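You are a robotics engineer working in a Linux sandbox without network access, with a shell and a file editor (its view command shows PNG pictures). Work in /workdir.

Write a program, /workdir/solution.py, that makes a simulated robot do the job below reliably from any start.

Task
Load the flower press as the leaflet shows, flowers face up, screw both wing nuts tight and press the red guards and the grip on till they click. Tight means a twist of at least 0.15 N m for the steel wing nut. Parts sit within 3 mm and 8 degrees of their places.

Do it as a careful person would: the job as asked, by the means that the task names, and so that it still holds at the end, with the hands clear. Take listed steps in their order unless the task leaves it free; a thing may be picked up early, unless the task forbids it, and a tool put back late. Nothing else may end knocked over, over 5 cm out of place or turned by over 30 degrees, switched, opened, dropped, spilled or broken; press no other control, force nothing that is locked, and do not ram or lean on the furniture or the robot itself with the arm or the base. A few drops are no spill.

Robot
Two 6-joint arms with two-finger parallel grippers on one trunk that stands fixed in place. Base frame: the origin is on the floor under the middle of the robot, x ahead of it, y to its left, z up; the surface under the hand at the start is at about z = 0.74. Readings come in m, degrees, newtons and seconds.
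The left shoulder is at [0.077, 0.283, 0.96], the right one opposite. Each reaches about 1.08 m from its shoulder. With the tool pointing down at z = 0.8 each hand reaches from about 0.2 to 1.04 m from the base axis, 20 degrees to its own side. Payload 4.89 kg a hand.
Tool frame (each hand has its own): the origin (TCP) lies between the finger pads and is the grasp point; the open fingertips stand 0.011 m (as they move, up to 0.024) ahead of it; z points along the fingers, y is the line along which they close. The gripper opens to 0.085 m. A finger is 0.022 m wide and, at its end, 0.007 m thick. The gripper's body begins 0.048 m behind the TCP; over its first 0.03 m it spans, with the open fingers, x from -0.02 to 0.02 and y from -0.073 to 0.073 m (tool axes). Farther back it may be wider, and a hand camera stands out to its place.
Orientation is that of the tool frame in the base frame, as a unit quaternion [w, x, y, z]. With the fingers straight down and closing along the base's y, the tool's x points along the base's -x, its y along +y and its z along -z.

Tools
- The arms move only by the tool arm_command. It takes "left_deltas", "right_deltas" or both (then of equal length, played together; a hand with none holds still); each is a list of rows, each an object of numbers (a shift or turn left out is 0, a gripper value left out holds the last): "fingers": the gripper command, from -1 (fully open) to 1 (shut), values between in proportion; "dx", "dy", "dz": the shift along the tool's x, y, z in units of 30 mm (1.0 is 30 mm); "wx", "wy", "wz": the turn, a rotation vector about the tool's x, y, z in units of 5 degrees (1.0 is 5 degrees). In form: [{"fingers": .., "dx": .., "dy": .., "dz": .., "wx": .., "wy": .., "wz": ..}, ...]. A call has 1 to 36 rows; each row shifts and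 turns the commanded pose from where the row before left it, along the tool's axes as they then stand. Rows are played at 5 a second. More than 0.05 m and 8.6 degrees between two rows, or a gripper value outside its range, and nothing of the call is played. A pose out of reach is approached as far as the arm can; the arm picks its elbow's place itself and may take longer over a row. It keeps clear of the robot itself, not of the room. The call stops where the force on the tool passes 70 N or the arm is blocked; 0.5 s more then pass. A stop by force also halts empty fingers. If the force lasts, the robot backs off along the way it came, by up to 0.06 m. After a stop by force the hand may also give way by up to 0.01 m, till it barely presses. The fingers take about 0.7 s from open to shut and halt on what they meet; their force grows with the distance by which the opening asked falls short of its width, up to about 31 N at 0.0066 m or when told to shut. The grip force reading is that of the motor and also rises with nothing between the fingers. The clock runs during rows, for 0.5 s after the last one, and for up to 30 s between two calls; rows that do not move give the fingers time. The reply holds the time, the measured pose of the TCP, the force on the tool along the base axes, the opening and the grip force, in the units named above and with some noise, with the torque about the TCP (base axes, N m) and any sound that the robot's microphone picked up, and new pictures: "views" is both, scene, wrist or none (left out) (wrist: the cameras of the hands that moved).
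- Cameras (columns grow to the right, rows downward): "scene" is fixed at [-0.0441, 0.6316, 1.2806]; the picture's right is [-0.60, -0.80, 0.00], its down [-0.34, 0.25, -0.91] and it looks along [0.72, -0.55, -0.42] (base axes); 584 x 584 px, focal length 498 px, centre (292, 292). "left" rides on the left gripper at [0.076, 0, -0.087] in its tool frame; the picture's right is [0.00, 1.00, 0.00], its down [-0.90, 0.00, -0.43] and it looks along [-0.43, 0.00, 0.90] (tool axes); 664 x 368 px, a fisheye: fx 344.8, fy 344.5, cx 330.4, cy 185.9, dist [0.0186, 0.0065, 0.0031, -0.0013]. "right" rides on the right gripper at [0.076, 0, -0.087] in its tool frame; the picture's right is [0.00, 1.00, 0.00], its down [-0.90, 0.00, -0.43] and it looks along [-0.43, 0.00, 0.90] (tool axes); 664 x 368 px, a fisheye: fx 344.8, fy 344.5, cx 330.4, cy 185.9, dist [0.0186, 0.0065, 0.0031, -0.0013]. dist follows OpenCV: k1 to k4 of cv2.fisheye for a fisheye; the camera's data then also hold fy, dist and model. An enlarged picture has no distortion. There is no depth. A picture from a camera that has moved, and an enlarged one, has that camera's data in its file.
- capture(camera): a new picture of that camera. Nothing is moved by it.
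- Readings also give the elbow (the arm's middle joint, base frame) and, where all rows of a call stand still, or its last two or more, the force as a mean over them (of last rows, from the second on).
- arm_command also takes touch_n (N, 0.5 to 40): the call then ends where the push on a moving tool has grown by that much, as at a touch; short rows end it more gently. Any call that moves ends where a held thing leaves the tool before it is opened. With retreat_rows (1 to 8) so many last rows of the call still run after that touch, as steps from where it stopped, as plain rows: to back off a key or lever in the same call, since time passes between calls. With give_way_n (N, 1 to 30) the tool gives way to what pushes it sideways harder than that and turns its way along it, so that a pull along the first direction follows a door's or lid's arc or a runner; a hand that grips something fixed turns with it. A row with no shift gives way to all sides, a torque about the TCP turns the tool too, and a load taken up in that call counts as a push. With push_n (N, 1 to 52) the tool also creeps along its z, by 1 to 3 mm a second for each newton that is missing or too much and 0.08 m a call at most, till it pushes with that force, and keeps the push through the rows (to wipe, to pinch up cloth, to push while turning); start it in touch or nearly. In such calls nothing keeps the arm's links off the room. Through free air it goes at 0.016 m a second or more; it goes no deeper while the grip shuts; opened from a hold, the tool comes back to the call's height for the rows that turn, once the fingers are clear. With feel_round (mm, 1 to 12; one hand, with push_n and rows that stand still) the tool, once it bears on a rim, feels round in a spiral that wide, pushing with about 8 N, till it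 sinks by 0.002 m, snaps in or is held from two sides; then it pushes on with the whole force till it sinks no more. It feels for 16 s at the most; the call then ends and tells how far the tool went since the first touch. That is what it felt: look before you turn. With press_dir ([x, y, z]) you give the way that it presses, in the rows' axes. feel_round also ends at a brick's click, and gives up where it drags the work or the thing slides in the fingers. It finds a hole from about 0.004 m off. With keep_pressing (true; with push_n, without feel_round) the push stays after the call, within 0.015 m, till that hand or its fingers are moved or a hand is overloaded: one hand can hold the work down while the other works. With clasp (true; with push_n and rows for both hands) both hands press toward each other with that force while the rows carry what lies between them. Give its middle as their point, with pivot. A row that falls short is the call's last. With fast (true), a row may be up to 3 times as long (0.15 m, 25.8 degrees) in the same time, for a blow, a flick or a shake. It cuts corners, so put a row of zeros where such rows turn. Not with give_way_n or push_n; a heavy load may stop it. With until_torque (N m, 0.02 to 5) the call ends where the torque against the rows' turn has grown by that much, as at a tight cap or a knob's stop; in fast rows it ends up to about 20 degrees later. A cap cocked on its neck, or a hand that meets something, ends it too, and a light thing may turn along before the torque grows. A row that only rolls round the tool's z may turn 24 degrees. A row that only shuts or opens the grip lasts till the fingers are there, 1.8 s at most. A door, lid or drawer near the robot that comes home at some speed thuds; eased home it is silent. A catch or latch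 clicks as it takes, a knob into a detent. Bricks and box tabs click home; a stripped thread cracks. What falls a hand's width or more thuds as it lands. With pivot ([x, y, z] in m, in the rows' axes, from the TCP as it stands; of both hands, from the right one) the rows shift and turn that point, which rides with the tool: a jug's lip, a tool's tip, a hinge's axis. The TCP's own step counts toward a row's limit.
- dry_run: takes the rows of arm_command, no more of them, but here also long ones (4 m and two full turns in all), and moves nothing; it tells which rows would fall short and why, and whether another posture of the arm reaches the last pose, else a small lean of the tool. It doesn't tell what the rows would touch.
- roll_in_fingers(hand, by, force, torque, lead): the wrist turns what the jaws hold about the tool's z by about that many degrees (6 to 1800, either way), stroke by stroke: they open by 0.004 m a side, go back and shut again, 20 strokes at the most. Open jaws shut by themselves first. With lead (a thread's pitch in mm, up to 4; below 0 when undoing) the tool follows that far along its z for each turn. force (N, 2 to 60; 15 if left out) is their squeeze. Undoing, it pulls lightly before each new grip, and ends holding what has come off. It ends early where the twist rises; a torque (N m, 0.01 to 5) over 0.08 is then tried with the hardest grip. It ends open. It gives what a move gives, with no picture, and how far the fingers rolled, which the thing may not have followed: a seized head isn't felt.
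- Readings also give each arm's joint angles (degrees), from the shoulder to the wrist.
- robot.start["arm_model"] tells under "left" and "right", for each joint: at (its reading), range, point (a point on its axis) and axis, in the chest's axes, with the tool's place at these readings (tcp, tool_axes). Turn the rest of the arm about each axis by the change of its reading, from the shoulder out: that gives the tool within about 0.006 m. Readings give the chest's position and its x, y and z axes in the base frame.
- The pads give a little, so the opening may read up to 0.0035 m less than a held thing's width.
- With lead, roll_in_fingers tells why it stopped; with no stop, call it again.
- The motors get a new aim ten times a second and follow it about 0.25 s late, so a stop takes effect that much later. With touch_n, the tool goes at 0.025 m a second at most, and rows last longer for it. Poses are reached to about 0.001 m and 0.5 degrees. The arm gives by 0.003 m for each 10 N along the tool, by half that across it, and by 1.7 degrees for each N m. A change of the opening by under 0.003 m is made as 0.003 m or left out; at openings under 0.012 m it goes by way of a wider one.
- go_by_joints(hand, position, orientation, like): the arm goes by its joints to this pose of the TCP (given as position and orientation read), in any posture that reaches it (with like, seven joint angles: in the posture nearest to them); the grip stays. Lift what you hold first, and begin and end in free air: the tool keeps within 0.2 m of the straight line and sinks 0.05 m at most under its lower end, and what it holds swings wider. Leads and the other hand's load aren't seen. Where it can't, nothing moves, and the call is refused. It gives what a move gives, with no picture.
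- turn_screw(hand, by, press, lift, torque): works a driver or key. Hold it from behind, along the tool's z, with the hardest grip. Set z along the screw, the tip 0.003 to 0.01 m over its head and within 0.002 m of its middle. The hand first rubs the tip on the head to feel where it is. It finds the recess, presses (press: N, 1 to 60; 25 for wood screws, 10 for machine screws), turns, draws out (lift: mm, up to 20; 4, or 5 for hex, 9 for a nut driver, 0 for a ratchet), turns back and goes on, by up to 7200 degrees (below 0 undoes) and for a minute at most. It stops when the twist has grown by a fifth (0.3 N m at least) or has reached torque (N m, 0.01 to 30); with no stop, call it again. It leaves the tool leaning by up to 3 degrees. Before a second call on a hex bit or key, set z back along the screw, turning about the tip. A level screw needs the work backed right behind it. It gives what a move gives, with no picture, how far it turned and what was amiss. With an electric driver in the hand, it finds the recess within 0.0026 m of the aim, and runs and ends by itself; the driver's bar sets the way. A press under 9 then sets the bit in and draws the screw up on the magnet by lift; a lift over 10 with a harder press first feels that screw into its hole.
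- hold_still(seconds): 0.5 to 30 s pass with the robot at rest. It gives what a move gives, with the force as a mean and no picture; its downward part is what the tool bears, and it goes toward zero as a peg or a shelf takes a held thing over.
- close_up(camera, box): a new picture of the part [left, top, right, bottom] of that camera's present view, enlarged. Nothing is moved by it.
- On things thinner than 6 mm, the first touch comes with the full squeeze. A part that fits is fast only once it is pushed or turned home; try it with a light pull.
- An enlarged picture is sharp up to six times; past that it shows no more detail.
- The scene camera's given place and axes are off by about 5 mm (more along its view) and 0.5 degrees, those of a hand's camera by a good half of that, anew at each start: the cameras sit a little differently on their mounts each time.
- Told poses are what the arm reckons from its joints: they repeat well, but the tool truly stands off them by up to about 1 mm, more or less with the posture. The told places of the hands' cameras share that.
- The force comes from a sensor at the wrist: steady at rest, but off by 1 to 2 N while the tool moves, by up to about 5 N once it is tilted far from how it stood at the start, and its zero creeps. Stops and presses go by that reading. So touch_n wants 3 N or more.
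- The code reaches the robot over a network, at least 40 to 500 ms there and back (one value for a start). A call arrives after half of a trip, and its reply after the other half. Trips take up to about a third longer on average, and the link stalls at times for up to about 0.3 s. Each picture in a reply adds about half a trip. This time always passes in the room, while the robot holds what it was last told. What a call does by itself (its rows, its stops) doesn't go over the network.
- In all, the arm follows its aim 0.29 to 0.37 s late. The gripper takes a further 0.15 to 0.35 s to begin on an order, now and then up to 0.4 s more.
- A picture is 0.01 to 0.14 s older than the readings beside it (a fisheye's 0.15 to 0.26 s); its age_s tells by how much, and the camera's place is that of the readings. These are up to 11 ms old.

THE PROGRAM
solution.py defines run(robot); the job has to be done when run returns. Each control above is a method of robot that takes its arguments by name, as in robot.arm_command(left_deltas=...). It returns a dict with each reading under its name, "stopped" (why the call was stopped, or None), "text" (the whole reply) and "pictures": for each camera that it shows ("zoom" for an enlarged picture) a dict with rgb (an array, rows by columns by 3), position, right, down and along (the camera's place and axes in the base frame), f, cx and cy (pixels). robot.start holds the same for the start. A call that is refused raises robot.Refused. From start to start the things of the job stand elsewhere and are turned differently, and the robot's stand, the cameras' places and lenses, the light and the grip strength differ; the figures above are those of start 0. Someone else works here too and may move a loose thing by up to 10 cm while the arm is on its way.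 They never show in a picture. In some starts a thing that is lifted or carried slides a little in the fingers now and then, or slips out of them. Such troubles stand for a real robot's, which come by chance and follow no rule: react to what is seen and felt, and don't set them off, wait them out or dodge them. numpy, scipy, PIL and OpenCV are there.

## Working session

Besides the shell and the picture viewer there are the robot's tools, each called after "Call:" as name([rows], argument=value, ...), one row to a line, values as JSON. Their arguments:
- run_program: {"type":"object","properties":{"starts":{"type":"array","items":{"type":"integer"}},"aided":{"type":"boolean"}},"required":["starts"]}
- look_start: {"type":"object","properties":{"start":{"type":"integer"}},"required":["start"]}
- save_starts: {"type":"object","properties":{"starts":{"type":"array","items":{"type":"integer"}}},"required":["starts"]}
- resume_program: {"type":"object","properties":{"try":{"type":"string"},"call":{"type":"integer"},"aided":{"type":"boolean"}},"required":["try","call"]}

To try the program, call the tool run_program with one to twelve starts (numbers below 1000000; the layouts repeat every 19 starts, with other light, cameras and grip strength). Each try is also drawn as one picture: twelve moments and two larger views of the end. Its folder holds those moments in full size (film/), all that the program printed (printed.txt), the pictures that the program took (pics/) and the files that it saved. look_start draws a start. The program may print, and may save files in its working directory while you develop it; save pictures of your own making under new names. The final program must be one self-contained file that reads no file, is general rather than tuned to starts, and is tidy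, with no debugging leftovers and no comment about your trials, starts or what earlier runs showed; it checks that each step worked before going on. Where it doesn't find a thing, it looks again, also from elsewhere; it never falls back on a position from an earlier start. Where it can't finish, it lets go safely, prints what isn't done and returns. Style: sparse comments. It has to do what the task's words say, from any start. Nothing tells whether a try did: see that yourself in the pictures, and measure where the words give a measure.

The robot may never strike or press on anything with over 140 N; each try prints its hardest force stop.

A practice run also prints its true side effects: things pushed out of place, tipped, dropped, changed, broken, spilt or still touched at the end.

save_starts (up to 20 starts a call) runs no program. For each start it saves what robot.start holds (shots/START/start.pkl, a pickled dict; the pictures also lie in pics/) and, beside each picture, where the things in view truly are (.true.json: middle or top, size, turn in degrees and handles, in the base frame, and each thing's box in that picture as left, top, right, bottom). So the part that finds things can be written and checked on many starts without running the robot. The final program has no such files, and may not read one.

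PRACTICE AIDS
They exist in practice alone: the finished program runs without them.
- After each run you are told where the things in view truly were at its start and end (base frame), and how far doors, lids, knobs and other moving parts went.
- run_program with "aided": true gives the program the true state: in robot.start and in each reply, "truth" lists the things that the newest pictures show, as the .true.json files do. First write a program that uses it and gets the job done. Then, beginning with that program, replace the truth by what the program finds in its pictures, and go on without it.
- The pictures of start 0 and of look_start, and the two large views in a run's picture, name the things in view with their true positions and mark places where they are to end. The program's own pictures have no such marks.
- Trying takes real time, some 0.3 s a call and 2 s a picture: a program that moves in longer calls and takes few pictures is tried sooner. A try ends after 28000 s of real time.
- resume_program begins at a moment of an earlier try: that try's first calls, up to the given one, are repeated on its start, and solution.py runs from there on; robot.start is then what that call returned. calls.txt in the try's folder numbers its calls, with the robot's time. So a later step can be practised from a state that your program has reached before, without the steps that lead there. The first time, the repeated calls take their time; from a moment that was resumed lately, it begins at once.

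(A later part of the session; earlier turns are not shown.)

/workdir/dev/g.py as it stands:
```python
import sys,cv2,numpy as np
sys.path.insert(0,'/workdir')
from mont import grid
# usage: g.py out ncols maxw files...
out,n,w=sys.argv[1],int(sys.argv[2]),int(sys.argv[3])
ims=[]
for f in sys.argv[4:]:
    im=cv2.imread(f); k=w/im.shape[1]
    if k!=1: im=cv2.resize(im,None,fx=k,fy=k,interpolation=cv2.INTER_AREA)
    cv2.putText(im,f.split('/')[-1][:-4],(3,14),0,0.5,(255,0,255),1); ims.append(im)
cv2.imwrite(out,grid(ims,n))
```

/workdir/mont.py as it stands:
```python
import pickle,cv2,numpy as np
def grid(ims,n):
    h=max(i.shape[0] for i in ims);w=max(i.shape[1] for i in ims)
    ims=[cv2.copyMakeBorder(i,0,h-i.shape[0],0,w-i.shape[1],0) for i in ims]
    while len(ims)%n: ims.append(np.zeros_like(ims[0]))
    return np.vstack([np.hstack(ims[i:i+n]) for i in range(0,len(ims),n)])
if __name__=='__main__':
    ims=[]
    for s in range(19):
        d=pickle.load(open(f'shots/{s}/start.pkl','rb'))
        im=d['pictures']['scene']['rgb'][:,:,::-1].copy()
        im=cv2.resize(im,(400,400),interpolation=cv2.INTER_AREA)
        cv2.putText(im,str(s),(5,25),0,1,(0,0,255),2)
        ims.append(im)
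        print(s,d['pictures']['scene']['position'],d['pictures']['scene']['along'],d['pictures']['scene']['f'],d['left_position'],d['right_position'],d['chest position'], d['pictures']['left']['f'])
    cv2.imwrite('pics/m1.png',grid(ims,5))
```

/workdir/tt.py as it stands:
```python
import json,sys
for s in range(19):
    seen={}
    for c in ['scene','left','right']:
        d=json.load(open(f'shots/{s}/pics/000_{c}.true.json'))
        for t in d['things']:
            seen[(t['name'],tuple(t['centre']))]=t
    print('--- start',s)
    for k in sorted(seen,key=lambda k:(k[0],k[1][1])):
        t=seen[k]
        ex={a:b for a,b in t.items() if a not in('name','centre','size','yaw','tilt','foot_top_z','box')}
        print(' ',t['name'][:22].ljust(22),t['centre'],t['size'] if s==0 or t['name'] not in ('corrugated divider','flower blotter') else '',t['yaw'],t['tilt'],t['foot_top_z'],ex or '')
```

View /workdir/pics/a.png

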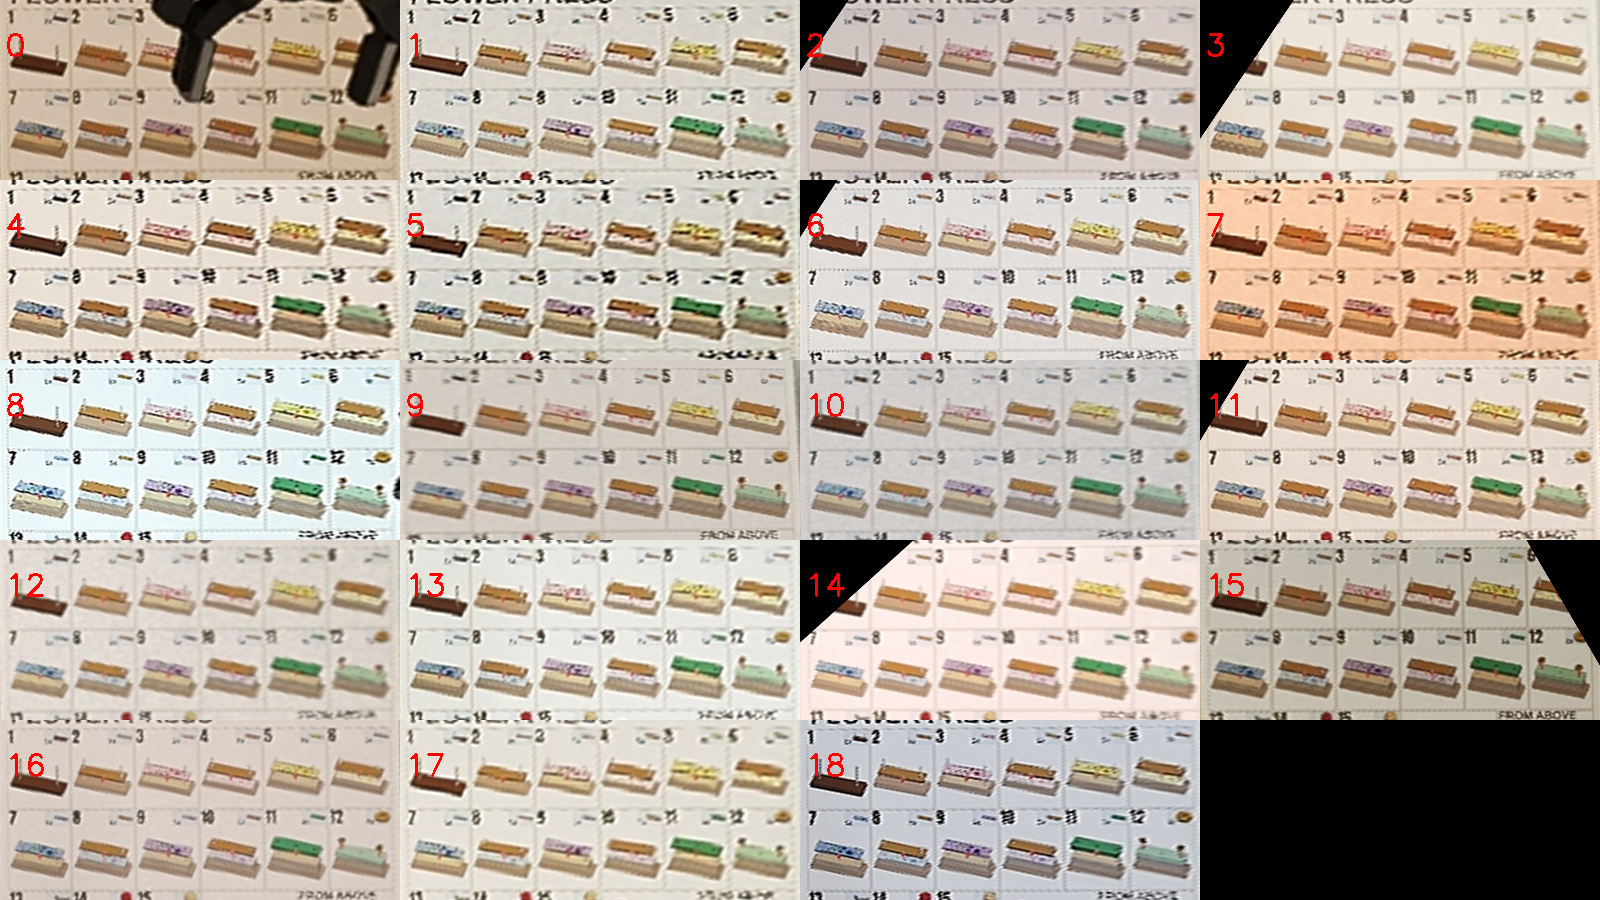

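```bash
cd /workdir
mkdir -p src; cat > src/a_geo.py <<'E'
"""Loads the flower press, tightens its wing nuts and presses on the guards and the grip."""
import itertools

import cv2
import numpy as np
from scipy import ndimage
from scipy.optimize import least_squares
from scipy.spatial.transform import Rotation

MM = 0.001
X, Y, Z = np.eye(3)


def unit(v):
    v = np.asarray(v, float)
    return v / (np.linalg.norm(v, axis=-1, keepdims=True) + 1e-12)


def turn(axis, degrees):
    return Rotation.from_rotvec(unit(axis) * np.radians(degrees)).as_matrix()


def swing(a, b):
    """The shortest turn that takes direction a to direction b."""
    return turn(np.cross(a, b), angle(a, b))


def angle(a, b):
    return np.degrees(np.arccos(np.clip(unit(a) @ unit(b), -1, 1)))


def wrap(degrees, period=360):
    return (degrees + period / 2) % period - period / 2


def heading(v):
    return np.degrees(np.arctan2(v[1], v[0]))


def apart(a, b):
    return float(np.linalg.norm(np.asarray(a)[:2] - np.asarray(b)[:2]))


class Pose:
    def __init__(self, p=(0, 0, 0), R=None):
        self.p = np.array(p, float)
        self.R = np.eye(3) if R is None else np.array(R, float)

    def __mul__(self, other):
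        return Pose(self(other.p), self.R @ other.R)

    def __call__(self, points):
        return np.asarray(points, float) @ self.R.T + self.p

    def inverse(self):
        return Pose(-self.R.T @ self.p, self.R.T)

    def shifted(self, by):
        return Pose(self.p + by, self.R)

    def nudged(self, step):
        """Moved by three millimetre and three degree values along and about its own axes."""
        return self * Pose(np.asarray(step[:3]) * MM, Rotation.from_rotvec(np.radians(step[3:])).as_matrix())


def downward(yaw=0.0, tilt=0.0):
    """Tool axes with the fingers down; a positive tilt swings them toward the camera's side."""
    return turn(Z, yaw) @ np.diag([-1.0, 1.0, -1.0]) @ turn(Y, tilt)
E
cat > src/b_cam.py <<'E'


# ---------------------------------------------------------------- cameras

CAMERA_MOUNT = Pose([0.076, 0, -0.087], np.array([[0, 1, 0], [-0.9025, 0, -0.4308], [-0.4308, 0, 0.9025]]).T)


class View:
    def __init__(self, picture, error, tool=None, opening=None):
        axes = np.array([picture[k] for k in ('right', 'down', 'along')], float).T
        self.told = Pose(picture['position'], Rotation.from_matrix(axes).as_matrix())
        self.error, self.tool, self.opening = error, tool, opening
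        self.rgb = picture['rgb']
        self.f = picture['f']
        self.centre = np.array([picture['cx'], picture['cy']])
        self.dist = picture.get('dist')

    @property
    def pose(self):
        return self.told.nudged(self.error)

    def project(self, points, pose=None):
        q = (pose or self.pose).inverse()(points)
        if self.dist is None:
            return self.centre + self.f * q[..., :2] / np.maximum(q[..., 2:], 1e-6)
        t = np.arctan2(np.linalg.norm(q[..., :2], axis=-1, keepdims=True), q[..., 2:])
        bend = 1 + sum(k * t ** (2 * i + 2) for i, k in enumerate(self.dist))
        return self.centre + self.f * t * bend * unit(q[..., :2])

    def rays(self, pixels):
        q = (np.asarray(pixels, float) - self.centre) / self.f
        return np.concatenate([q, np.ones_like(q[..., :1])], -1) @ self.pose.R.T

    def on_level(self, pixels, z):
        rays, eye = self.rays(pixels), self.pose.p
        return eye + rays * (z - eye[2]) / rays[..., 2:]
E
cat > dev/arm1.py <<'E'


SHOULDER = np.array([0.06, 0.42, 0.96])
def split(R):
    lean = swing(-Z, R[:, 2])
    return R[:, 2], heading(-(lean.T @ R)[:, 0])
def join(axis, yaw):
    return swing(-Z, axis) @ downward(yaw)
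def fingers(opening): return float(np.clip(1 - 2 * opening / 0.085, -1, 1))
import pickle,time
LOG=[]
class Arm:
    def __init__(self, robot, name):
        self.robot, self.name = robot, name
        self.side = 1 if name == 'left' else -1
        self.error = np.zeros(6)
        self.read(robot.start)
        self.lens = robot.start['pictures'].get(name) or dict(f=344.8,cx=330.4,cy=185.9,dist=[0.0186,0.0065,0.0031,-0.0013])
    def read(self, reply):
        get = lambda key: reply[f'{self.name}_{key}']
        w, x, y, z = get('orientation')
        self.pose = Pose(get('position'), Rotation.from_quat([x, y, z, w]).as_matrix())
        self.force, self.moment = np.array(get('contact_force')), np.array(get('moment'))
        self.opening, self.squeeze, self.joints = get('grip_width'), get('grip_force'), get('joint angles')
        self.reply = reply
        return reply
    def posture(self, pose):
        z = pose.R[:, 2]
        wrist = pose.p - 0.242 * z - SHOULDER * [1, self.side, 1]
        az = heading(wrist) + self.side * np.degrees(np.arcsin(min(1, 0.134 / np.hypot(*wrist[:2]))))
        out, normal = turn(Z, az) @ X, turn(Z, az) @ Y
        link = unit(np.cross(z, normal))
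        elbowless = wrist - 0.1 * link
        stretch = np.hypot(elbowless @ out, elbowless[2])
        roll = np.degrees(np.arctan2(pose.R[:, 1] @ link, -pose.R[:, 0] @ link))
        return stretch, roll, az
    def rows(self, start, goal, step=0.04, deg=8, roll=20):
        (z0, y0), (z1, y1) = split(start.R), split(goal.R)
        a0,a1=(self.posture(p)[2] for p in (start,goal))
        y0, y1 = a0+wrap(y0-a0), a1+wrap(y1-a1)
        n = int(np.ceil(max(np.linalg.norm(goal.p - start.p) / step, np.hypot(angle(z0, z1), y1 - y0) / deg, 1e-6)))
        path = [Pose(start.p + (goal.p - start.p) * t, join(turn(np.cross(z0, z1), angle(z0, z1) * t) @ z0, y0 + (y1 - y0) * t)) for t in np.linspace(0, 1, n + 1)]
        rows = []
        for a, b in zip(path, path[1:]):
            d = a.inverse() * b
            values = np.concatenate([d.p / 0.03, np.degrees(Rotation.from_matrix(d.R).as_rotvec()) / 5])
            rows.append(dict(zip(('dx', 'dy', 'dz', 'wx', 'wy', 'wz'), map(float, values))))
        return rows
    def play(self, rows, **options):
        for i in range(0, len(rows), 36):
            reply = self.read(self.robot.arm_command(**{self.name + '_deltas': rows[i:i + 36]}, **options))
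            if reply['stopped']:
                print('STOP',reply['stopped'])
                return reply['stopped']
    def move(self, goal, opening=None, step=0.04, still=1, deg=8, **options):
        rows = self.rows(self.pose, goal, step, deg) + [{'dx': 0.0} for _ in range(still)]
        if opening is not None: rows[0]['fingers'] = fingers(opening)
        return self.play(rows, **options)
    def grip(self, w, still=0): return self.play([{'fingers':fingers(w)}]+[{'dx':0.}]*still)
    def look(self, tag, at=None, half=184):
        if half is None: pic = self.robot.capture(camera=self.name)['pictures'][self.name]
        else:
            c = np.array([332., 184.])
            if at is not None:
                c = View(dict(self.lens, rgb=None, position=[0,0,0], right=X, down=Y, along=Z), self.error).project(at, (self.pose * CAMERA_MOUNT).nudged(self.error))
            c = np.clip(c, half, [664 - half, 368 - half])
            pic = self.robot.close_up(camera=self.name, box=[int(v) for v in (*(c - half), *(c + half))])['pictures']['zoom']
        LOG.append(dict(pic, tag=tag, hand=self.name, tool=(self.pose.p, self.pose.R), opening=self.opening, joints=self.joints))
        return View(pic, self.error, self.pose, self.opening)
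    def eye(self, p, R): return Pose(np.array(p) - R @ CAMERA_MOUNT.p, R)
    def st(self,tag=''):
        z,y=split(self.pose.R)
        print(tag,'t',self.reply['time'],'p',self.pose.p.round(4),'z',z.round(3),'yaw %.1f'%y,'F',self.force,'M',self.moment,'w',self.opening,self.squeeze, [l for l in self.reply['text'].split('\n') if not l.startswith(('left','right','chest','time'))])
def dump(): pickle.dump(LOG,open('log.pkl','wb'))
E
cat > dev/e2.py <<'E'
def run(robot):
    truth=robot.start.get('truth'); 
    plates=[t for t in truth if t['name'] in('corrugated divider','flower blotter')]
    xe=np.median([t['centre'][0] for t in plates])-0.22
    arms=[Arm(robot,'left'),Arm(robot,'right')]
    for a in arms:
        s=a.side
        for cx,cy,tilt in ((xe+0.08,0.15,15),(xe+0.08,0.45,15),(xe+0.20,0.45,3),(xe+0.20,0.15,3)):
            g=a.eye([cx,cy*s,1.10],downward(0,tilt)); a.move(g); a.look('survey'); 
            print((a.pose.p-g.p).round(4), np.round(a.posture(a.pose),3), a.joints)
        C=np.array([xe+0.17,0.3*s,0.75])
        for yaw,tilt,d in ((0,18,.26),(0,-12,.26),(80,0,.26),(80,25,.22),(-80,25,.22),(-80,0,.26),(-140*s,10,.26)):
            R=downward(yaw,tilt); ray=R@turn(Y,-18)@Z
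            g=a.eye(C-d*ray,R); a.move(g); a.look('calib'); 
            print((a.pose.p-g.p).round(4), np.round(a.posture(a.pose),3), a.joints)
        g=Pose([xe+0.05,0.3*s,0.95],downward()); a.move(g)
        for i in range(3):
            a.st(); a.move(g)
        for i in range(3):
            a.play([{'dx':0.}]); a.st('zero')
        for i in range(3):
            a.play([{'dx':0.01},{'dx':0.}]); a.st('0.3mm')
        a.look('fing',half=None)
        for w in (0.085,0.045,0.015,0):
            a.grip(w); a.st('grip'); a.look('fing',a.pose([0,0,0]),half=184 if w>0.05 else 110)
        a.grip(0.085)
    dump()
E
cat src/a_geo.py src/b_cam.py dev/arm1.py dev/e2.py > solution.py
```

```text
(no output)
```

Call:
run_program(starts=[1], aided=true)

```text
start 1: the program ran to its end; ended at 101 s after 84 calls; force stops 0; side effects: none; picture: runs/006_start1/film.png
truly, at the start (base frame, m): flower press base middle [0.796, 0.019, 0.79], turned -13.0 degrees; corrugated divider middle [0.797, 0.131, 0.752], turned -2.0 degrees; flower blotter middle [0.78, -0.36, 0.752], turned -3.0 degrees; corrugated divider middle [0.794, 0.22, 0.752], turned 0.0 degrees; flower blotter middle [0.766, -0.188, 0.752], turned -13.0 degrees; corrugated divider middle [0.766, 0.283, 0.752], turned 0.0 degrees; flower blotter middle [0.762, -0.279, 0.752], turned 2.0 degrees; corrugated divider middle [0.762, 0.359, 0.752], turned -3.0 degrees; flower blotter middle [0.779, -0.46, 0.752], turned 21.0 degrees; corrugated divider middle [0.8, 0.449, 0.752], turned -11.0 degrees; flower press top middle [0.879, -0.143, 0.752], turned -42.0 degrees; thick washer middle [0.629, 0.331, 0.747], turned -90.0 degrees; thick washer middle [0.643, 0.437, 0.749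], turned -85.0 degrees; steel wing nut middle [0.647, -0.176, 0.747], turned 57.0 degrees; steel wing nut middle [0.647, -0.42, 0.747], turned -74.0 degrees; stud guard middle [0.766, -0.07, 0.748], turned -129.0 degrees
truly, at the end (base frame, m): flower press base middle [0.796, 0.019, 0.79], turned -13.0 degrees; corrugated divider middle [0.797, 0.131, 0.752], turned -2.0 degrees; flower blotter middle [0.78, -0.36, 0.752], turned -3.0 degrees; corrugated divider middle [0.794, 0.22, 0.752], turned 0.0 degrees; flower blotter middle [0.766, -0.188, 0.752], turned -13.0 degrees; corrugated divider middle [0.766, 0.283, 0.752], turned 0.0 degrees; flower blotter middle [0.762, -0.279, 0.752], turned 2.0 degrees; corrugated divider middle [0.762, 0.359, 0.752], turned -3.0 degrees; flower blotter middle [0.779, -0.46, 0.752], turned 21.0 degrees; corrugated divider middle [0.8, 0.449, 0.752], turned -11.0 degrees; flower press top middle [0.879, -0.143, 0.752], turned -42.0 degrees; thick washer middle [0.629, 0.331, 0.747], turned -90.0 degrees; thick washer middle [0.643, 0.437, 0.749], turned -85.0 degrees; steel wing nut middle [0.647, -0.176, 0.747], turned 57.0 degrees; steel wing nut middle [0.647, -0.42, 0.747], turned -74.0 degrees; stud guard middle [0.766, -0.07, 0.748], turned -129.0 degrees
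.0001] [  0.735 -11.848 -11.982] [-12.0, 41.4, 0.0, 51.9, 90.3, 90.8, -11.9]
[-0.0002  0.001   0.0003] [0.777 9.918 9.815] [9.8, 50.2, 0.0, 36.2, 83.4, 89.6, 9.9]
[ 0.0004 -0.0012 -0.0011] [ 0.721 -1.318 -1.129] [-1.1, 46.8, 0.0, 56.0, 84.9, 90.3, -1.2]
[0.0002 0.0004 0.0007] [ 0.507 -1.519 -1.308] [-1.2, 22.6, 0.0, 103.4, 138.2, 89.9, -1.4]
[ 0.0002 -0.     -0.0007] [  0.597 -81.685  -1.663] [-1.7, 30.3, 0.0, 86.3, 116.5, 89.7, -81.7]
[-0.0001  0.0001 -0.0001] [  0.654 -66.13   11.497] [11.5, 43.0, 0.0, 73.8, 107.2, 113.0, -66.2]
[ 0.0009 -0.0001  0.0001] [  0.604  63.561 -14.128] [-14.2, 36.7, 0.0, 84.7, 110.4, 67.6, 63.6]
[-0.0006  0.      0.0007] [ 0.596 78.925 -0.937] [-0.9, 30.1, 0.0, 86.5, 117.0, 89.8, 79.0]
[ 0.0008  0.0003 -0.0008] [   0.557 -137.686    2.711] [2.7, 27.2, 0.0, 94.2, 128.5, 97.0, -137.7]
 t 84.8 p [ 0.6088 -0.2996  0.9498] z [ 0.002 -0.002 -1.   ] yaw -0.1 F [0. 0. 0.] M [ 0.   -0.01  0.  ] w 0.0853 0.0 []
 t 85.9 p [ 0.6088 -0.2996  0.9497] z [ 0.002 -0.002 -1.   ] yaw 0.0 F [0.1 0.1 0.1] M [-0.02  0.    0.  ] w 0.0853 0.0 []
 t 87.0 p [ 0.6084 -0.3007  0.9506] z [-0.006  0.006 -1.   ] yaw 0.0 F [-0.1  0.3  0. ] M [-0.07 -0.02  0.02] w 0.0853 0.1 []
zero t 89.0 p [ 0.6093 -0.3002  0.9497] z [ 0.002 -0.002 -1.   ] yaw 0.0 F [-0.4  0.1 -0.3] M [-0.02 -0.06  0.  ] w 0.0853 0.2 []
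zero t 89.8 p [ 0.6093 -0.3002  0.9497] z [ 0.002 -0.002 -1.   ] yaw 0.0 F [-0.3  0.3 -0.4] M [-0.05 -0.06 -0.01] w 0.0853 0.1 []
zero t 90.7 p [ 0.6093 -0.3002  0.9497] z [ 0.002 -0.002 -1.   ] yaw 0.0 F [-0.3  0.1 -0.3] M [-0.02 -0.05 -0.01] w 0.0853 0.1 []
0.3mm t 91.8 p [ 0.6093 -0.3002  0.9497] z [ 0.002 -0.002 -1.   ] yaw 0.0 F [-0.3  0.2 -0.2] M [-0.03 -0.04 -0.01] w 0.0853 0.0 []
0.3mm t 92.8 p [ 0.6093 -0.3002  0.9497] z [ 0.002 -0.002 -1.   ] yaw -0.1 F [-0.4  0.  -0.3] M [-0.01 -0.06  0.  ] w 0.0853 0.1 []
0.3mm t 93.9 p [ 0.6093 -0.3002  0.9497] z [ 0.002 -0.002 -1.   ] yaw 0.0 F [-0.3  0.2 -0.2] M [-0.04 -0.04  0.  ] w 0.0853 0.1 []
grip t 94.9 p [ 0.6093 -0.3002  0.9497] z [ 0.002 -0.002 -1.   ] yaw -0.1 F [-0.4  0.1 -0.4] M [-0.02 -0.07 -0.01] w 0.0853 0.0 []
grip t 96.5 p [ 0.6085 -0.2993  0.9498] z [ 0.002 -0.002 -1.   ] yaw -0.1 F [-0.4 -0.1 -0.2] M [ 0.01 -0.07  0.  ] w 0.0454 0.2 []
grip t 98.1 p [ 0.6091 -0.3001  0.9496] z [ 0.002 -0.002 -1.   ] yaw -0.1 F [-0.5  0.2 -0.3] M [-0.04 -0.07  0.01] w 0.0151 0.0 []
grip t 99.5 p [ 0.6091 -0.3001  0.9496] z [ 0.002 -0.002 -1.   ] yaw -0.1 F [-0.6  0.3 -0.1] M [-0.05 -0.09  0.  ] w 0.0 23.6 []
```

```bash
cd /workdir; head -22 runs/006_start1/printed.txt | cut -c1-150; cat > dev/e3.py <<'E'
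def run(robot):
    a=Arm(robot,'left')
    g=Pose([0.78,0.05,0.93],downward(-30)); a.move(g)
    def pr(t):
        d=g.inverse()*a.pose
        print(t,a.reply['time'],(d.p*1000).round(1),np.degrees(Rotation.from_matrix(d.R).as_rotvec()).round(1))
    pr('first')
    for i in range(4): a.play([{'dx':0.}]); pr('zero')
    for i in range(3): a.read(robot.hold_still(seconds=1)); pr('hold')
    for i in range(10): a.play([{'dx':0.01}]); pr('dx.3')
    for i in range(6): a.play([{'dx':-0.02}]); pr('dx-.6')
    for i in range(10): a.play([{'dy':0.01}]); pr('dy.3')
    for i in range(6): a.play([{'dy':-0.02}]); pr('dy-.6')
    for i in range(6): a.play([{'dz':0.01}]); pr('dz.3')
    for i in range(6): a.play([{'wz':0.04}]); pr('wz.2')
    for i in range(8): a.move(g); pr('goto')
    for i in range(6): a.play([{'dz':0.1}]*3); pr('dz9')
    for i in range(6): a.play([{'dz':-0.1}]*3); pr('dz-9')
    for i in range(4): a.play([{'dz':0.1}]*3,touch_n=5); pr('dz9 touch')
    a.move(g)
    for i in range(6): a.play([{'fingers':0.3*(i%2)}]); pr('fing')
    for i in range(6): a.play([{'dx':0.1},{'dx':-0.1}]); pr('wiggle')
E
cat src/a_geo.py src/b_cam.py dev/arm1.py dev/e3.py > solution.py
```

```text
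[-0.0005  0.     -0.0002] [  0.699 -10.233 -10.853] [10.8, 35.2, 0.0, 62.4, 82.9, 87.0, 10.3]
[-0.0008  0.0002  0.0014] [ 0.653 12.842 13.64 ] [-13.6, 27.8, 0.0, 73.9, 87.2, 93.5, -12.8]
[-0.0005  0.     -0.    ] [ 0.734 11.912 12.044] [-12.1, 41.4, 0.0, 52.0, 90.3, 90.6, -11.9]
[-0.0008 -0.0002 -0.0001] [ 0.775 -9.84  -9.739] [9.7, 49.9, 0.0, 36.8, 83.7, 89.5, 9.8]
[0.0008 0.0011 0.    ] [0.721 1.262 1.088] [-1.1, 46.7, 0.0, 56.1, 85.1, 90.4, -1.2]
[ 0.0001 -0.0003  0.0002] [0.508 1.526 1.313] [-1.3, 22.7, 0.0, 103.1, 137.4, 89.8, -1.5]
[ 0.0002 -0.0002 -0.0002] [  0.597 -79.524   0.821] [-0.8, 30.3, 0.0, 86.1, 116.7, 90.0, 79.6]
[0.0001 0.0002 0.0001] [  0.603 -63.529  14.227] [-14.3, 36.6, 0.0, 84.9, 110.6, 67.4, 63.5]
[-0.0004 -0.0002  0.    ] [  0.654  66.57  -11.539] [11.6, 43.0, 0.0, 73.8, 107.1, 113.2, -66.6]
[-0.0002  0.0003  0.0008] [ 0.596 81.618  1.596] [-1.6, 30.1, 0.0, 86.4, 116.7, 90.0, -81.7]
[ 0.0008 -0.0002 -0.0011] [  0.555 137.803  -2.461] [2.5, 27.0, 0.0, 94.5, 128.9, 96.4, -137.9]
 t 32.2 p [0.6084 0.3    0.9509] z [ 0.     0.006 -1.   ] yaw -0.1 F [ 0.3 -0.3  0. ] M [0.04 0.04 0.  ] w 0.0853 0.0 []
 t 33.2 p [0.6102 0.2998 0.9496] z [ 0.     0.006 -1.   ] yaw -0.2 F [0.1 0.  0. ] M [-0.01  0.01 -0.01] w 0.0853 0.0 []
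 t 34.3 p [0.6085 0.3001 0.9497] z [ 0.    -0.006 -1.   ] yaw 0.3 F [ 0.6  0.2 -0.2] M [-0.04  0.07  0.  ] w 0.0853 0.1 []
zero t 36.3 p [0.6086 0.2999 0.9506] z [-0.    -0.006 -1.   ] yaw -0.2 F [ 0.4  0.5 -0.1] M [-0.06  0.04  0.  ] w 0.0853 0.1 []
zero t 37.1 p [0.6086 0.2999 0.9506] z [-0.    -0.006 -1.   ] yaw -0.2 F [ 0.3  0.5 -0.2] M [-0.05  0.03  0.  ] w 0.0853 0.0 []
zero t 38.0 p [0.6086 0.2999 0.9506] z [-0.    -0.006 -1.   ] yaw -0.2 F [ 0.4  0.3 -0.2] M [-0.03  0.06  0.01] w 0.0853 0.0 []
0.3mm t 39.1 p [0.6086 0.2999 0.9506] z [-0.    -0.006 -1.   ] yaw -0.2 F [ 0.4  0.4 -0.2] M [-0.06  0.06  0.  ] w 0.0853 0.1 []
0.3mm t 40.2 p [0.6086 0.2999 0.9506] z [-0.    -0.006 -1.   ] yaw -0.2 F [ 0.5  0.2 -0.2] M [-0.04  0.07 -0.01] w 0.0853 0.0 []
0.3mm t 41.2 p [0.6072 0.3003 0.9507] z [-0.    -0.006 -1.   ] yaw -0.2 F [ 0.2  0.2 -0.5] M [-0.03  0.04 -0.01] w 0.0853 0.1 []
grip t 42.2 p [0.6072 0.3003 0.9507] z [-0.    -0.006 -1.   ] yaw -0.2 F [ 0.4  0.1 -0.6] M [-0.02  0.04  0.  ] w 0.0853 0.1 []
grip t 43.8 p [0.6072 0.3003 0.9507] z [-0.    -0.006 -1.   ] yaw -0.2 F [ 0.1  0.3 -0.4] M [-0.04  0.01 -0.01] w 0.0454 0.0 []
```

Call:
resume_program(try="runs/006_start1", call=1, aided=true)

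```text
start 1: the program ran to its end; ended at 95 s after 89 calls; force stops 0; side effects: none; picture: runs/007_start1/film.png
truly, at the start (base frame, m): flower press base middle [0.796, 0.019, 0.79], turned -13.0 degrees; corrugated divider middle [0.797, 0.131, 0.752], turned -2.0 degrees; flower blotter middle [0.78, -0.36, 0.752], turned -3.0 degrees; corrugated divider middle [0.794, 0.22, 0.752], turned 0.0 degrees; flower blotter middle [0.766, -0.188, 0.752], turned -13.0 degrees; corrugated divider middle [0.766, 0.283, 0.752], turned 0.0 degrees; flower blotter middle [0.762, -0.279, 0.752], turned 2.0 degrees; corrugated divider middle [0.762, 0.359, 0.752], turned -3.0 degrees; flower blotter middle [0.779, -0.46, 0.752], turned 21.0 degrees; corrugated divider middle [0.8, 0.449, 0.752], turned -11.0 degrees; flower press top middle [0.879, -0.143, 0.752], turned -42.0 degrees; thick washer middle [0.629, 0.331, 0.747], turned -90.0 degrees; thick washer middle [0.643, 0.437, 0.749], turned -85.0 degrees; steel wing nut middle [0.647, -0.176, 0.747], turned 57.0 degrees; steel wing nut middle [0.647, -0.42, 0.747], turned -74.0 degrees; stud guard middle [0.766, -0.07, 0.748], turned -129.0 degrees
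truly, at the end (base frame, m): flower press base middle [0.796, 0.019, 0.79], turned -13.0 degrees; corrugated divider middle [0.797, 0.131, 0.752], turned -2.0 degrees; flower blotter middle [0.78, -0.36, 0.752], turned -3.0 degrees; corrugated divider middle [0.794, 0.22, 0.752], turned 0.0 degrees; flower blotter middle [0.766, -0.188, 0.752], turned -13.0 degrees; corrugated divider middle [0.766, 0.283, 0.752], turned 0.0 degrees; flower blotter middle [0.762, -0.279, 0.752], turned 2.0 degrees; corrugated divider middle [0.762, 0.359, 0.752], turned -3.0 degrees; flower blotter middle [0.779, -0.46, 0.752], turned 21.0 degrees; corrugated divider middle [0.8, 0.449, 0.752], turned -11.0 degrees; flower press top middle [0.879, -0.143, 0.752], turned -42.0 degrees; thick washer middle [0.629, 0.331, 0.747], turned -90.0 degrees; thick washer middle [0.643, 0.437, 0.749], turned -85.0 degrees; steel wing nut middle [0.647, -0.176, 0.747], turned 57.0 degrees; steel wing nut middle [0.647, -0.42, 0.747], turned -74.0 degrees; stud guard middle [0.766, -0.07, 0.748], turned -129.0 degrees
0.2]
dy.3 32.9 [-0.9  4.2  0.5] [-0.4 -0.  -0.2]
dy.3 33.8 [-1.   4.1  0.5] [-0.4 -0.  -0.2]
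dy.3 34.7 [-1.   4.1  0.5] [-0.4 -0.  -0.2]
dy-.6 35.6 [-1.   4.1  0.5] [-0.4 -0.  -0.2]
dy-.6 36.4 [-0.7  3.   0.7] [-0.4 -0.  -0.2]
dy-.6 37.3 [-0.7  3.   0.6] [-0.4 -0.  -0.2]
dy-.6 38.2 [-1.3  1.9  0.5] [-0.4 -0.  -0.2]
dy-.6 39.0 [-1.3  2.   0.6] [-0.4 -0.  -0.2]
dy-.6 39.9 [-0.8  1.2  0.5] [-0.4 -0.  -0.2]
dz.3 40.8 [-0.9  1.2  0.5] [-0.4 -0.  -0.2]
dz.3 41.7 [-0.9  1.2  0.5] [-0.4 -0.  -0.2]
dz.3 42.6 [-0.7  1.   1.4] [-0.4 -0.  -0.2]
dz.3 43.5 [-0.7  1.   1.3] [-0.4 -0.  -0.2]
dz.3 44.4 [-0.8  1.   1.3] [-0.4 -0.  -0.2]
dz.3 45.2 [-1.1  1.   2.5] [-0.4 -0.  -0.2]
wz.2 46.1 [-1.1  1.   2.4] [-0.4 -0.  -0.2]
wz.2 47.0 [-1.1  1.   2.4] [-0.4 -0.  -0.2]
wz.2 47.9 [-1.   0.9  2.4] [-0.4 -0.   0.3]
wz.2 48.7 [-1.1  1.   2.4] [-0.4 -0.   0.3]
wz.2 49.7 [-1.   1.   2.4] [-0.4 -0.   0.9]
wz.2 50.5 [-1.1  1.   2.4] [-0.4 -0.   0.9]
goto 51.6 [-0.3 -0.2 -0.7] [0.  0.1 0.3]
goto 52.7 [0.8 0.1 0.5] [ 0.1  0.1 -0.2]
goto 53.7 [-0.3  0.1  0.2] [ 0.1  0.1 -0.2]
goto 54.8 [-0.2  0.   0.2] [-0.4 -0.   0.3]
goto 55.9 [-0.3  0.1  0.2] [ 0.2 -0.4 -0.2]
goto 56.9 [ 0.6  0.3 -0.9] [ 0.1  0.1 -0.2]
goto 58.0 [-0.1 -0.3 -0.1] [0.1 0.1 0.3]
goto 59.1 [-0.  -0.4 -0.1] [-0.4 -0.  -0.2]
dz9 60.4 [-0.5 -0.1  9.1] [-0.4 -0.  -0.2]
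dz9 61.6 [-0.2 -0.2 18.7] [-0.4 -0.  -0.2]
dz9 62.9 [-0.3 -0.2 26.9] [-0.4 -0.  -0.2]
dz9 64.2 [-0.4  0.1 36.1] [-0.4 -0.  -0.2]
dz9 65.4 [-0.1 -0.  45.3] [-0.4 -0.  -0.2]
dz9 66.7 [-0.6 -0.  54.6] [-0.4 -0.  -0.2]
dz-9 68.0 [-0.2  0.  45. ] [-0.4 -0.  -0.2]
dz-9 69.3 [-0.4  0.1 36.5] [-0.4 -0.  -0.2]
dz-9 70.5 [-0.4  0.1 27.5] [-0.4 -0.  -0.2]
dz-9 71.8 [-0.5  0.4 18.6] [-0.4 -0.  -0.2]
dz-9 73.1 [-0.2  0.2  9.5] [-0.4 -0.  -0.2]
dz-9 74.3 [-0.4  0.3  0.5] [-0.4 -0.  -0.2]
dz9 touch 75.6 [-0.5  0.4  8.7] [-0.4 -0.  -0.2]
dz9 touch 76.9 [-0.5  0.4 18.5] [-0.4 -0.  -0.2]
dz9 touch 78.2 [-0.3  0.3 27.2] [-0.4 -0.  -0.2]
dz9 touch 79.5 [-0.4  0.3 36.4] [-0.4 -0.  -0.2]
fing 82.1 [ 0.2  0.1 -0.5] [0.1 0.1 0.4]
fing 83.3 [ 0.2  0.1 -0.5] [0.1 0.1 0.4]
fing 84.4 [ 0.2  0.1 -0.5] [0.1 0.1 0.4]
fing 85.7 [ 0.2  0.1 -0.5] [0.1 0.1 0.4]
fing 86.9 [ 0.2  0.1 -0.5] [0.1 0.1 0.4]
fing 88.2 [ 0.2  0.1 -0.5] [0.1 0.1 0.4]
wiggle 89.3 [ 0.3  0.1 -0.7] [0.1 0.1 0.4]
wiggle 90.3 [ 0.2 -0.  -0.3] [0.1 0.1 0.4]
wiggle 91.4 [ 0.3  0.1 -0.2] [0.1 0.1 0.4]
wiggle 92.5 [ 0.5  0.3 -0.8] [0.1 0.1 0.4]
wiggle 93.5 [ 0.7  0.  -0.7] [0.1 0.1 0.4]
wiggle 94.6 [ 0.6  0.  -0.5] [0.1 0.1 0.4]
```

```bash
cd /workdir; cat > dev/e3.py <<'E'
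def run(robot):
    a=Arm(robot,'left')
    g=Pose([0.78,0.05,0.93],downward(0)); a.move(g)
    out=[]
    def pr(t):
        out.append((t,a.pose.p.copy(),Rotation.from_matrix(a.pose.R@g.R.T).as_rotvec(),a.joints))
    for k in ('dx','dy','dz'):
        for sg in (1,-1):
            for i in range(16): a.play([{k:0.2/30*sg}]); pr(k+str(sg))
    for k in ('wx','wy','wz'):
        for sg in (1,-1):
            for i in range(14): a.play([{k:0.02*sg}]); pr(k+str(sg))
    for k in ('dx','dy','dz'):
        for i in range(12): a.play([{k:3.1/30}]); pr(k+'big')
    pickle.dump(out,open('o.pkl','wb'))
E
cat src/a_geo.py src/b_cam.py dev/arm1.py dev/e3.py > solution.py
```

```text
(no output)
```

Call:
resume_program(try="runs/006_start1", call=1, aided=true)

```text
start 1: the program ran to its end; ended at 193 s after 217 calls; force stops 0; side effects: none; picture: runs/008_start1/film.png
truly, at the start (base frame, m): flower press base middle [0.796, 0.019, 0.79], turned -13.0 degrees; corrugated divider middle [0.797, 0.131, 0.752], turned -2.0 degrees; flower blotter middle [0.78, -0.36, 0.752], turned -3.0 degrees; corrugated divider middle [0.794, 0.22, 0.752], turned 0.0 degrees; flower blotter middle [0.766, -0.188, 0.752], turned -13.0 degrees; corrugated divider middle [0.766, 0.283, 0.752], turned 0.0 degrees; flower blotter middle [0.762, -0.279, 0.752], turned 2.0 degrees; corrugated divider middle [0.762, 0.359, 0.752], turned -3.0 degrees; flower blotter middle [0.779, -0.46, 0.752], turned 21.0 degrees; corrugated divider middle [0.8, 0.449, 0.752], turned -11.0 degrees; flower press top middle [0.879, -0.143, 0.752], turned -42.0 degrees; thick washer middle [0.629, 0.331, 0.747], turned -90.0 degrees; thick washer middle [0.643, 0.437, 0.749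], turned -85.0 degrees; steel wing nut middle [0.647, -0.176, 0.747], turned 57.0 degrees; steel wing nut middle [0.647, -0.42, 0.747], turned -74.0 degrees; stud guard middle [0.766, -0.07, 0.748], turned -129.0 degrees
truly, at the end (base frame, m): flower press base middle [0.796, 0.019, 0.79], turned -13.0 degrees; corrugated divider middle [0.797, 0.131, 0.752], turned -2.0 degrees; flower blotter middle [0.78, -0.36, 0.752], turned -3.0 degrees; corrugated divider middle [0.794, 0.22, 0.752], turned 0.0 degrees; flower blotter middle [0.766, -0.188, 0.752], turned -13.0 degrees; corrugated divider middle [0.766, 0.283, 0.752], turned 0.0 degrees; flower blotter middle [0.762, -0.279, 0.752], turned 2.0 degrees; corrugated divider middle [0.762, 0.359, 0.752], turned -3.0 degrees; flower blotter middle [0.779, -0.46, 0.752], turned 21.0 degrees; corrugated divider middle [0.8, 0.449, 0.752], turned -11.0 degrees; flower press top middle [0.879, -0.143, 0.752], turned -42.0 degrees; thick washer middle [0.629, 0.331, 0.747], turned -90.0 degrees; thick washer middle [0.643, 0.437, 0.749], turned -85.0 degrees; steel wing nut middle [0.647, -0.176, 0.747], turned 57.0 degrees; steel wing nut middle [0.647, -0.42, 0.747], turned -74.0 degrees; stud guard middle [0.766, -0.07, 0.748], turned -129.0 degrees
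```

```bash
cd /workdir; python3 -c "
import pickle,numpy as np,itertools
o=pickle.load(open('runs/008_start1/o.pkl','rb'))
for t,g in itertools.groupby(o,key=lambda r:r[0]):
    g=list(g); P=np.array([r[1] for r in g])*1000-[780,50,930]; W=np.degrees(np.array([r[2] for r in g]))
    print(t)
    if t[0]=='d':
        for k in range(3): print('   ',' '.join('%.1f'%v for v in P[:,k]))
    else:
        k='xyz'.index(t[1]); print('   ',' '.join('%.1f'%v for v in W[:,k])); print('   p',' '.join('%.1f,%.1f,%.1f'%tuple(v) for v in P[::3]))
"
```

```text
dx1
    0.7 0.7 0.8 0.1 0.1 0.1 0.1 -0.5 -0.6 -1.3 -1.3 -1.3 -1.3 -1.3 -1.3 -2.4
    1.6 1.6 1.6 1.0 1.0 1.0 1.0 1.7 1.7 1.1 1.1 1.1 1.1 1.1 1.1 1.5
    -0.1 -0.1 -0.1 -0.3 -0.3 -0.3 -0.3 0.0 0.0 -0.2 -0.2 -0.2 -0.2 -0.2 -0.2 -0.3
dx-1
    -2.6 -1.9 -1.8 -1.1 -1.1 -1.1 -1.1 -1.1 -0.3 -0.3 0.1 0.1 0.1 0.1 0.1 1.1
    1.2 2.0 1.8 1.2 1.2 1.2 1.2 1.2 1.8 1.8 0.8 0.9 0.9 0.9 0.9 1.9
    -0.2 -0.2 -0.1 -0.3 -0.2 -0.2 -0.2 -0.2 -0.1 -0.1 -0.3 -0.3 -0.3 -0.3 -0.3 -0.1
dy1
    1.1 1.1 1.1 1.1 1.1 1.1 1.1 1.1 1.1 1.1 1.1 1.1 1.1 1.1 1.1 1.1
    1.9 1.9 1.9 1.9 1.9 1.9 3.0 3.0 3.0 3.0 3.0 3.0 3.0 4.5 4.5 4.5
    -0.1 -0.1 -0.1 -0.1 -0.1 -0.1 -0.1 0.0 0.0 0.0 0.0 0.0 0.0 -0.1 -0.1 -0.1
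dy-1
    1.1 1.1 1.1 1.0 1.0 1.0 1.0 1.0 1.0 1.0 0.9 0.9 1.0 0.9 0.9 0.9
    4.5 4.5 4.5 3.2 3.2 3.2 3.2 3.2 3.2 3.2 1.6 1.6 1.6 1.6 1.6 1.6
    -0.1 -0.1 -0.1 -0.2 -0.2 -0.2 -0.2 -0.2 -0.2 -0.2 0.1 0.1 0.1 0.1 0.1 0.1
dz1
    0.9 0.9 0.9 1.1 1.0 1.1 1.0 1.0 1.1 1.0 1.0 1.0 1.2 1.2 1.1 1.1
    1.6 1.6 1.6 1.8 1.8 1.8 1.8 1.8 1.9 1.9 1.9 1.9 1.8 1.8 1.9 1.8
    0.1 0.1 0.1 -1.4 -1.3 -1.3 -1.3 -1.3 -2.4 -2.3 -2.3 -2.3 -3.2 -3.3 -3.3 -3.3
dz-1
    1.1 1.2 1.2 1.1 0.8 0.9 0.9 0.8 0.8 1.2 1.2 1.3 1.3 1.3 1.0 1.0
    1.8 1.9 1.9 1.8 1.9 1.9 1.9 1.9 1.9 1.8 1.8 1.8 1.8 1.8 2.0 2.0
    -3.3 -3.3 -3.3 -3.3 -2.2 -2.2 -2.2 -2.2 -2.2 -1.2 -1.2 -1.2 -1.2 -1.2 -0.3 -0.3
wx1
    0.2 0.2 0.2 0.2 -0.5 -0.5 -0.5 -0.5 -0.5 -0.5 -0.5 -1.3 -1.3 -1.3
   p 1.0,2.0,-0.3 1.0,2.0,-0.3 1.1,1.6,-0.3 1.1,1.6,-0.3 1.1,1.7,-0.3
wx-1
    -1.3 -1.3 -1.3 -0.5 -0.5 -0.5 -0.5 -0.5 -0.5 -0.5 0.2 0.2 0.2 0.2
   p 1.1,1.7,-0.3 1.0,1.6,-0.3 1.1,1.6,-0.3 1.1,1.6,-0.3 1.1,1.5,-0.3
wy1
    -0.2 -0.2 -0.2 0.5 0.5 0.5 0.5 0.5 0.5 0.5 1.3 1.1 1.3 1.3
   p 1.1,1.5,-0.3 1.4,1.2,-0.2 1.3,1.3,-0.3 1.3,1.3,-0.3 1.4,1.3,-0.3
wy-1
    1.3 1.3 1.3 1.3 0.5 0.5 0.5 0.5 0.5 0.5 0.5 0.0 -0.2 -0.2
   p 1.4,1.3,-0.3 1.4,1.3,-0.3 1.3,1.3,-0.2 1.3,1.3,-0.2 1.1,1.4,-0.2
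wz1
    0.5 -0.1 0.0 0.0 0.0 0.0 -0.5 -0.5 -0.5 -0.5 -0.5 -1.0 -1.0 -1.0
   p 1.1,1.4,-0.2 1.1,1.5,-0.2 1.1,1.5,-0.2 1.1,1.5,-0.2 1.1,1.5,-0.2
wz-1
    -1.0 -1.0 -1.0 -0.5 -0.5 -0.5 -0.5 -0.5 0.0 0.0 0.0 0.0 0.0 0.5
   p 1.1,1.5,-0.2 1.1,1.5,-0.2 1.1,1.5,-0.2 1.1,1.5,-0.2 1.1,1.5,-0.2
dxbig
    -1.5 -5.4 -8.2 -11.2 -14.0 -17.8 -20.6 -23.3 -26.8 -29.5 -33.2 -36.0
    1.6 0.9 1.1 1.3 1.5 0.8 0.9 1.0 1.3 1.5 1.0 1.0
    0.0 -0.2 -0.1 0.0 -0.1 -0.1 -0.1 0.0 -0.5 -0.1 0.1 0.2
dybig
    -36.0 -36.1 -36.7 -36.2 -36.1 -36.1 -36.0 -36.1 -36.3 -36.8 -36.3 -36.2
    3.6 6.8 10.7 13.7 16.7 19.5 22.6 25.5 28.5 32.4 35.4 38.1
    0.0 0.1 -0.2 -0.1 -0.1 -0.1 0.1 -0.1 -0.1 -0.5 -0.4 -0.2
dzbig
    -36.1 -36.2 -36.4 -36.1 -36.1 -36.2 -36.1 -36.0 -36.2 -36.1 -36.2 -36.3
    38.0 38.0 38.2 38.0 38.0 37.8 38.0 38.0 38.1 38.3 38.2 38.3
    -3.3 -6.4 -9.5 -12.4 -15.7 -18.7 -21.9 -25.1 -27.8 -31.2 -34.4 -37.3
```

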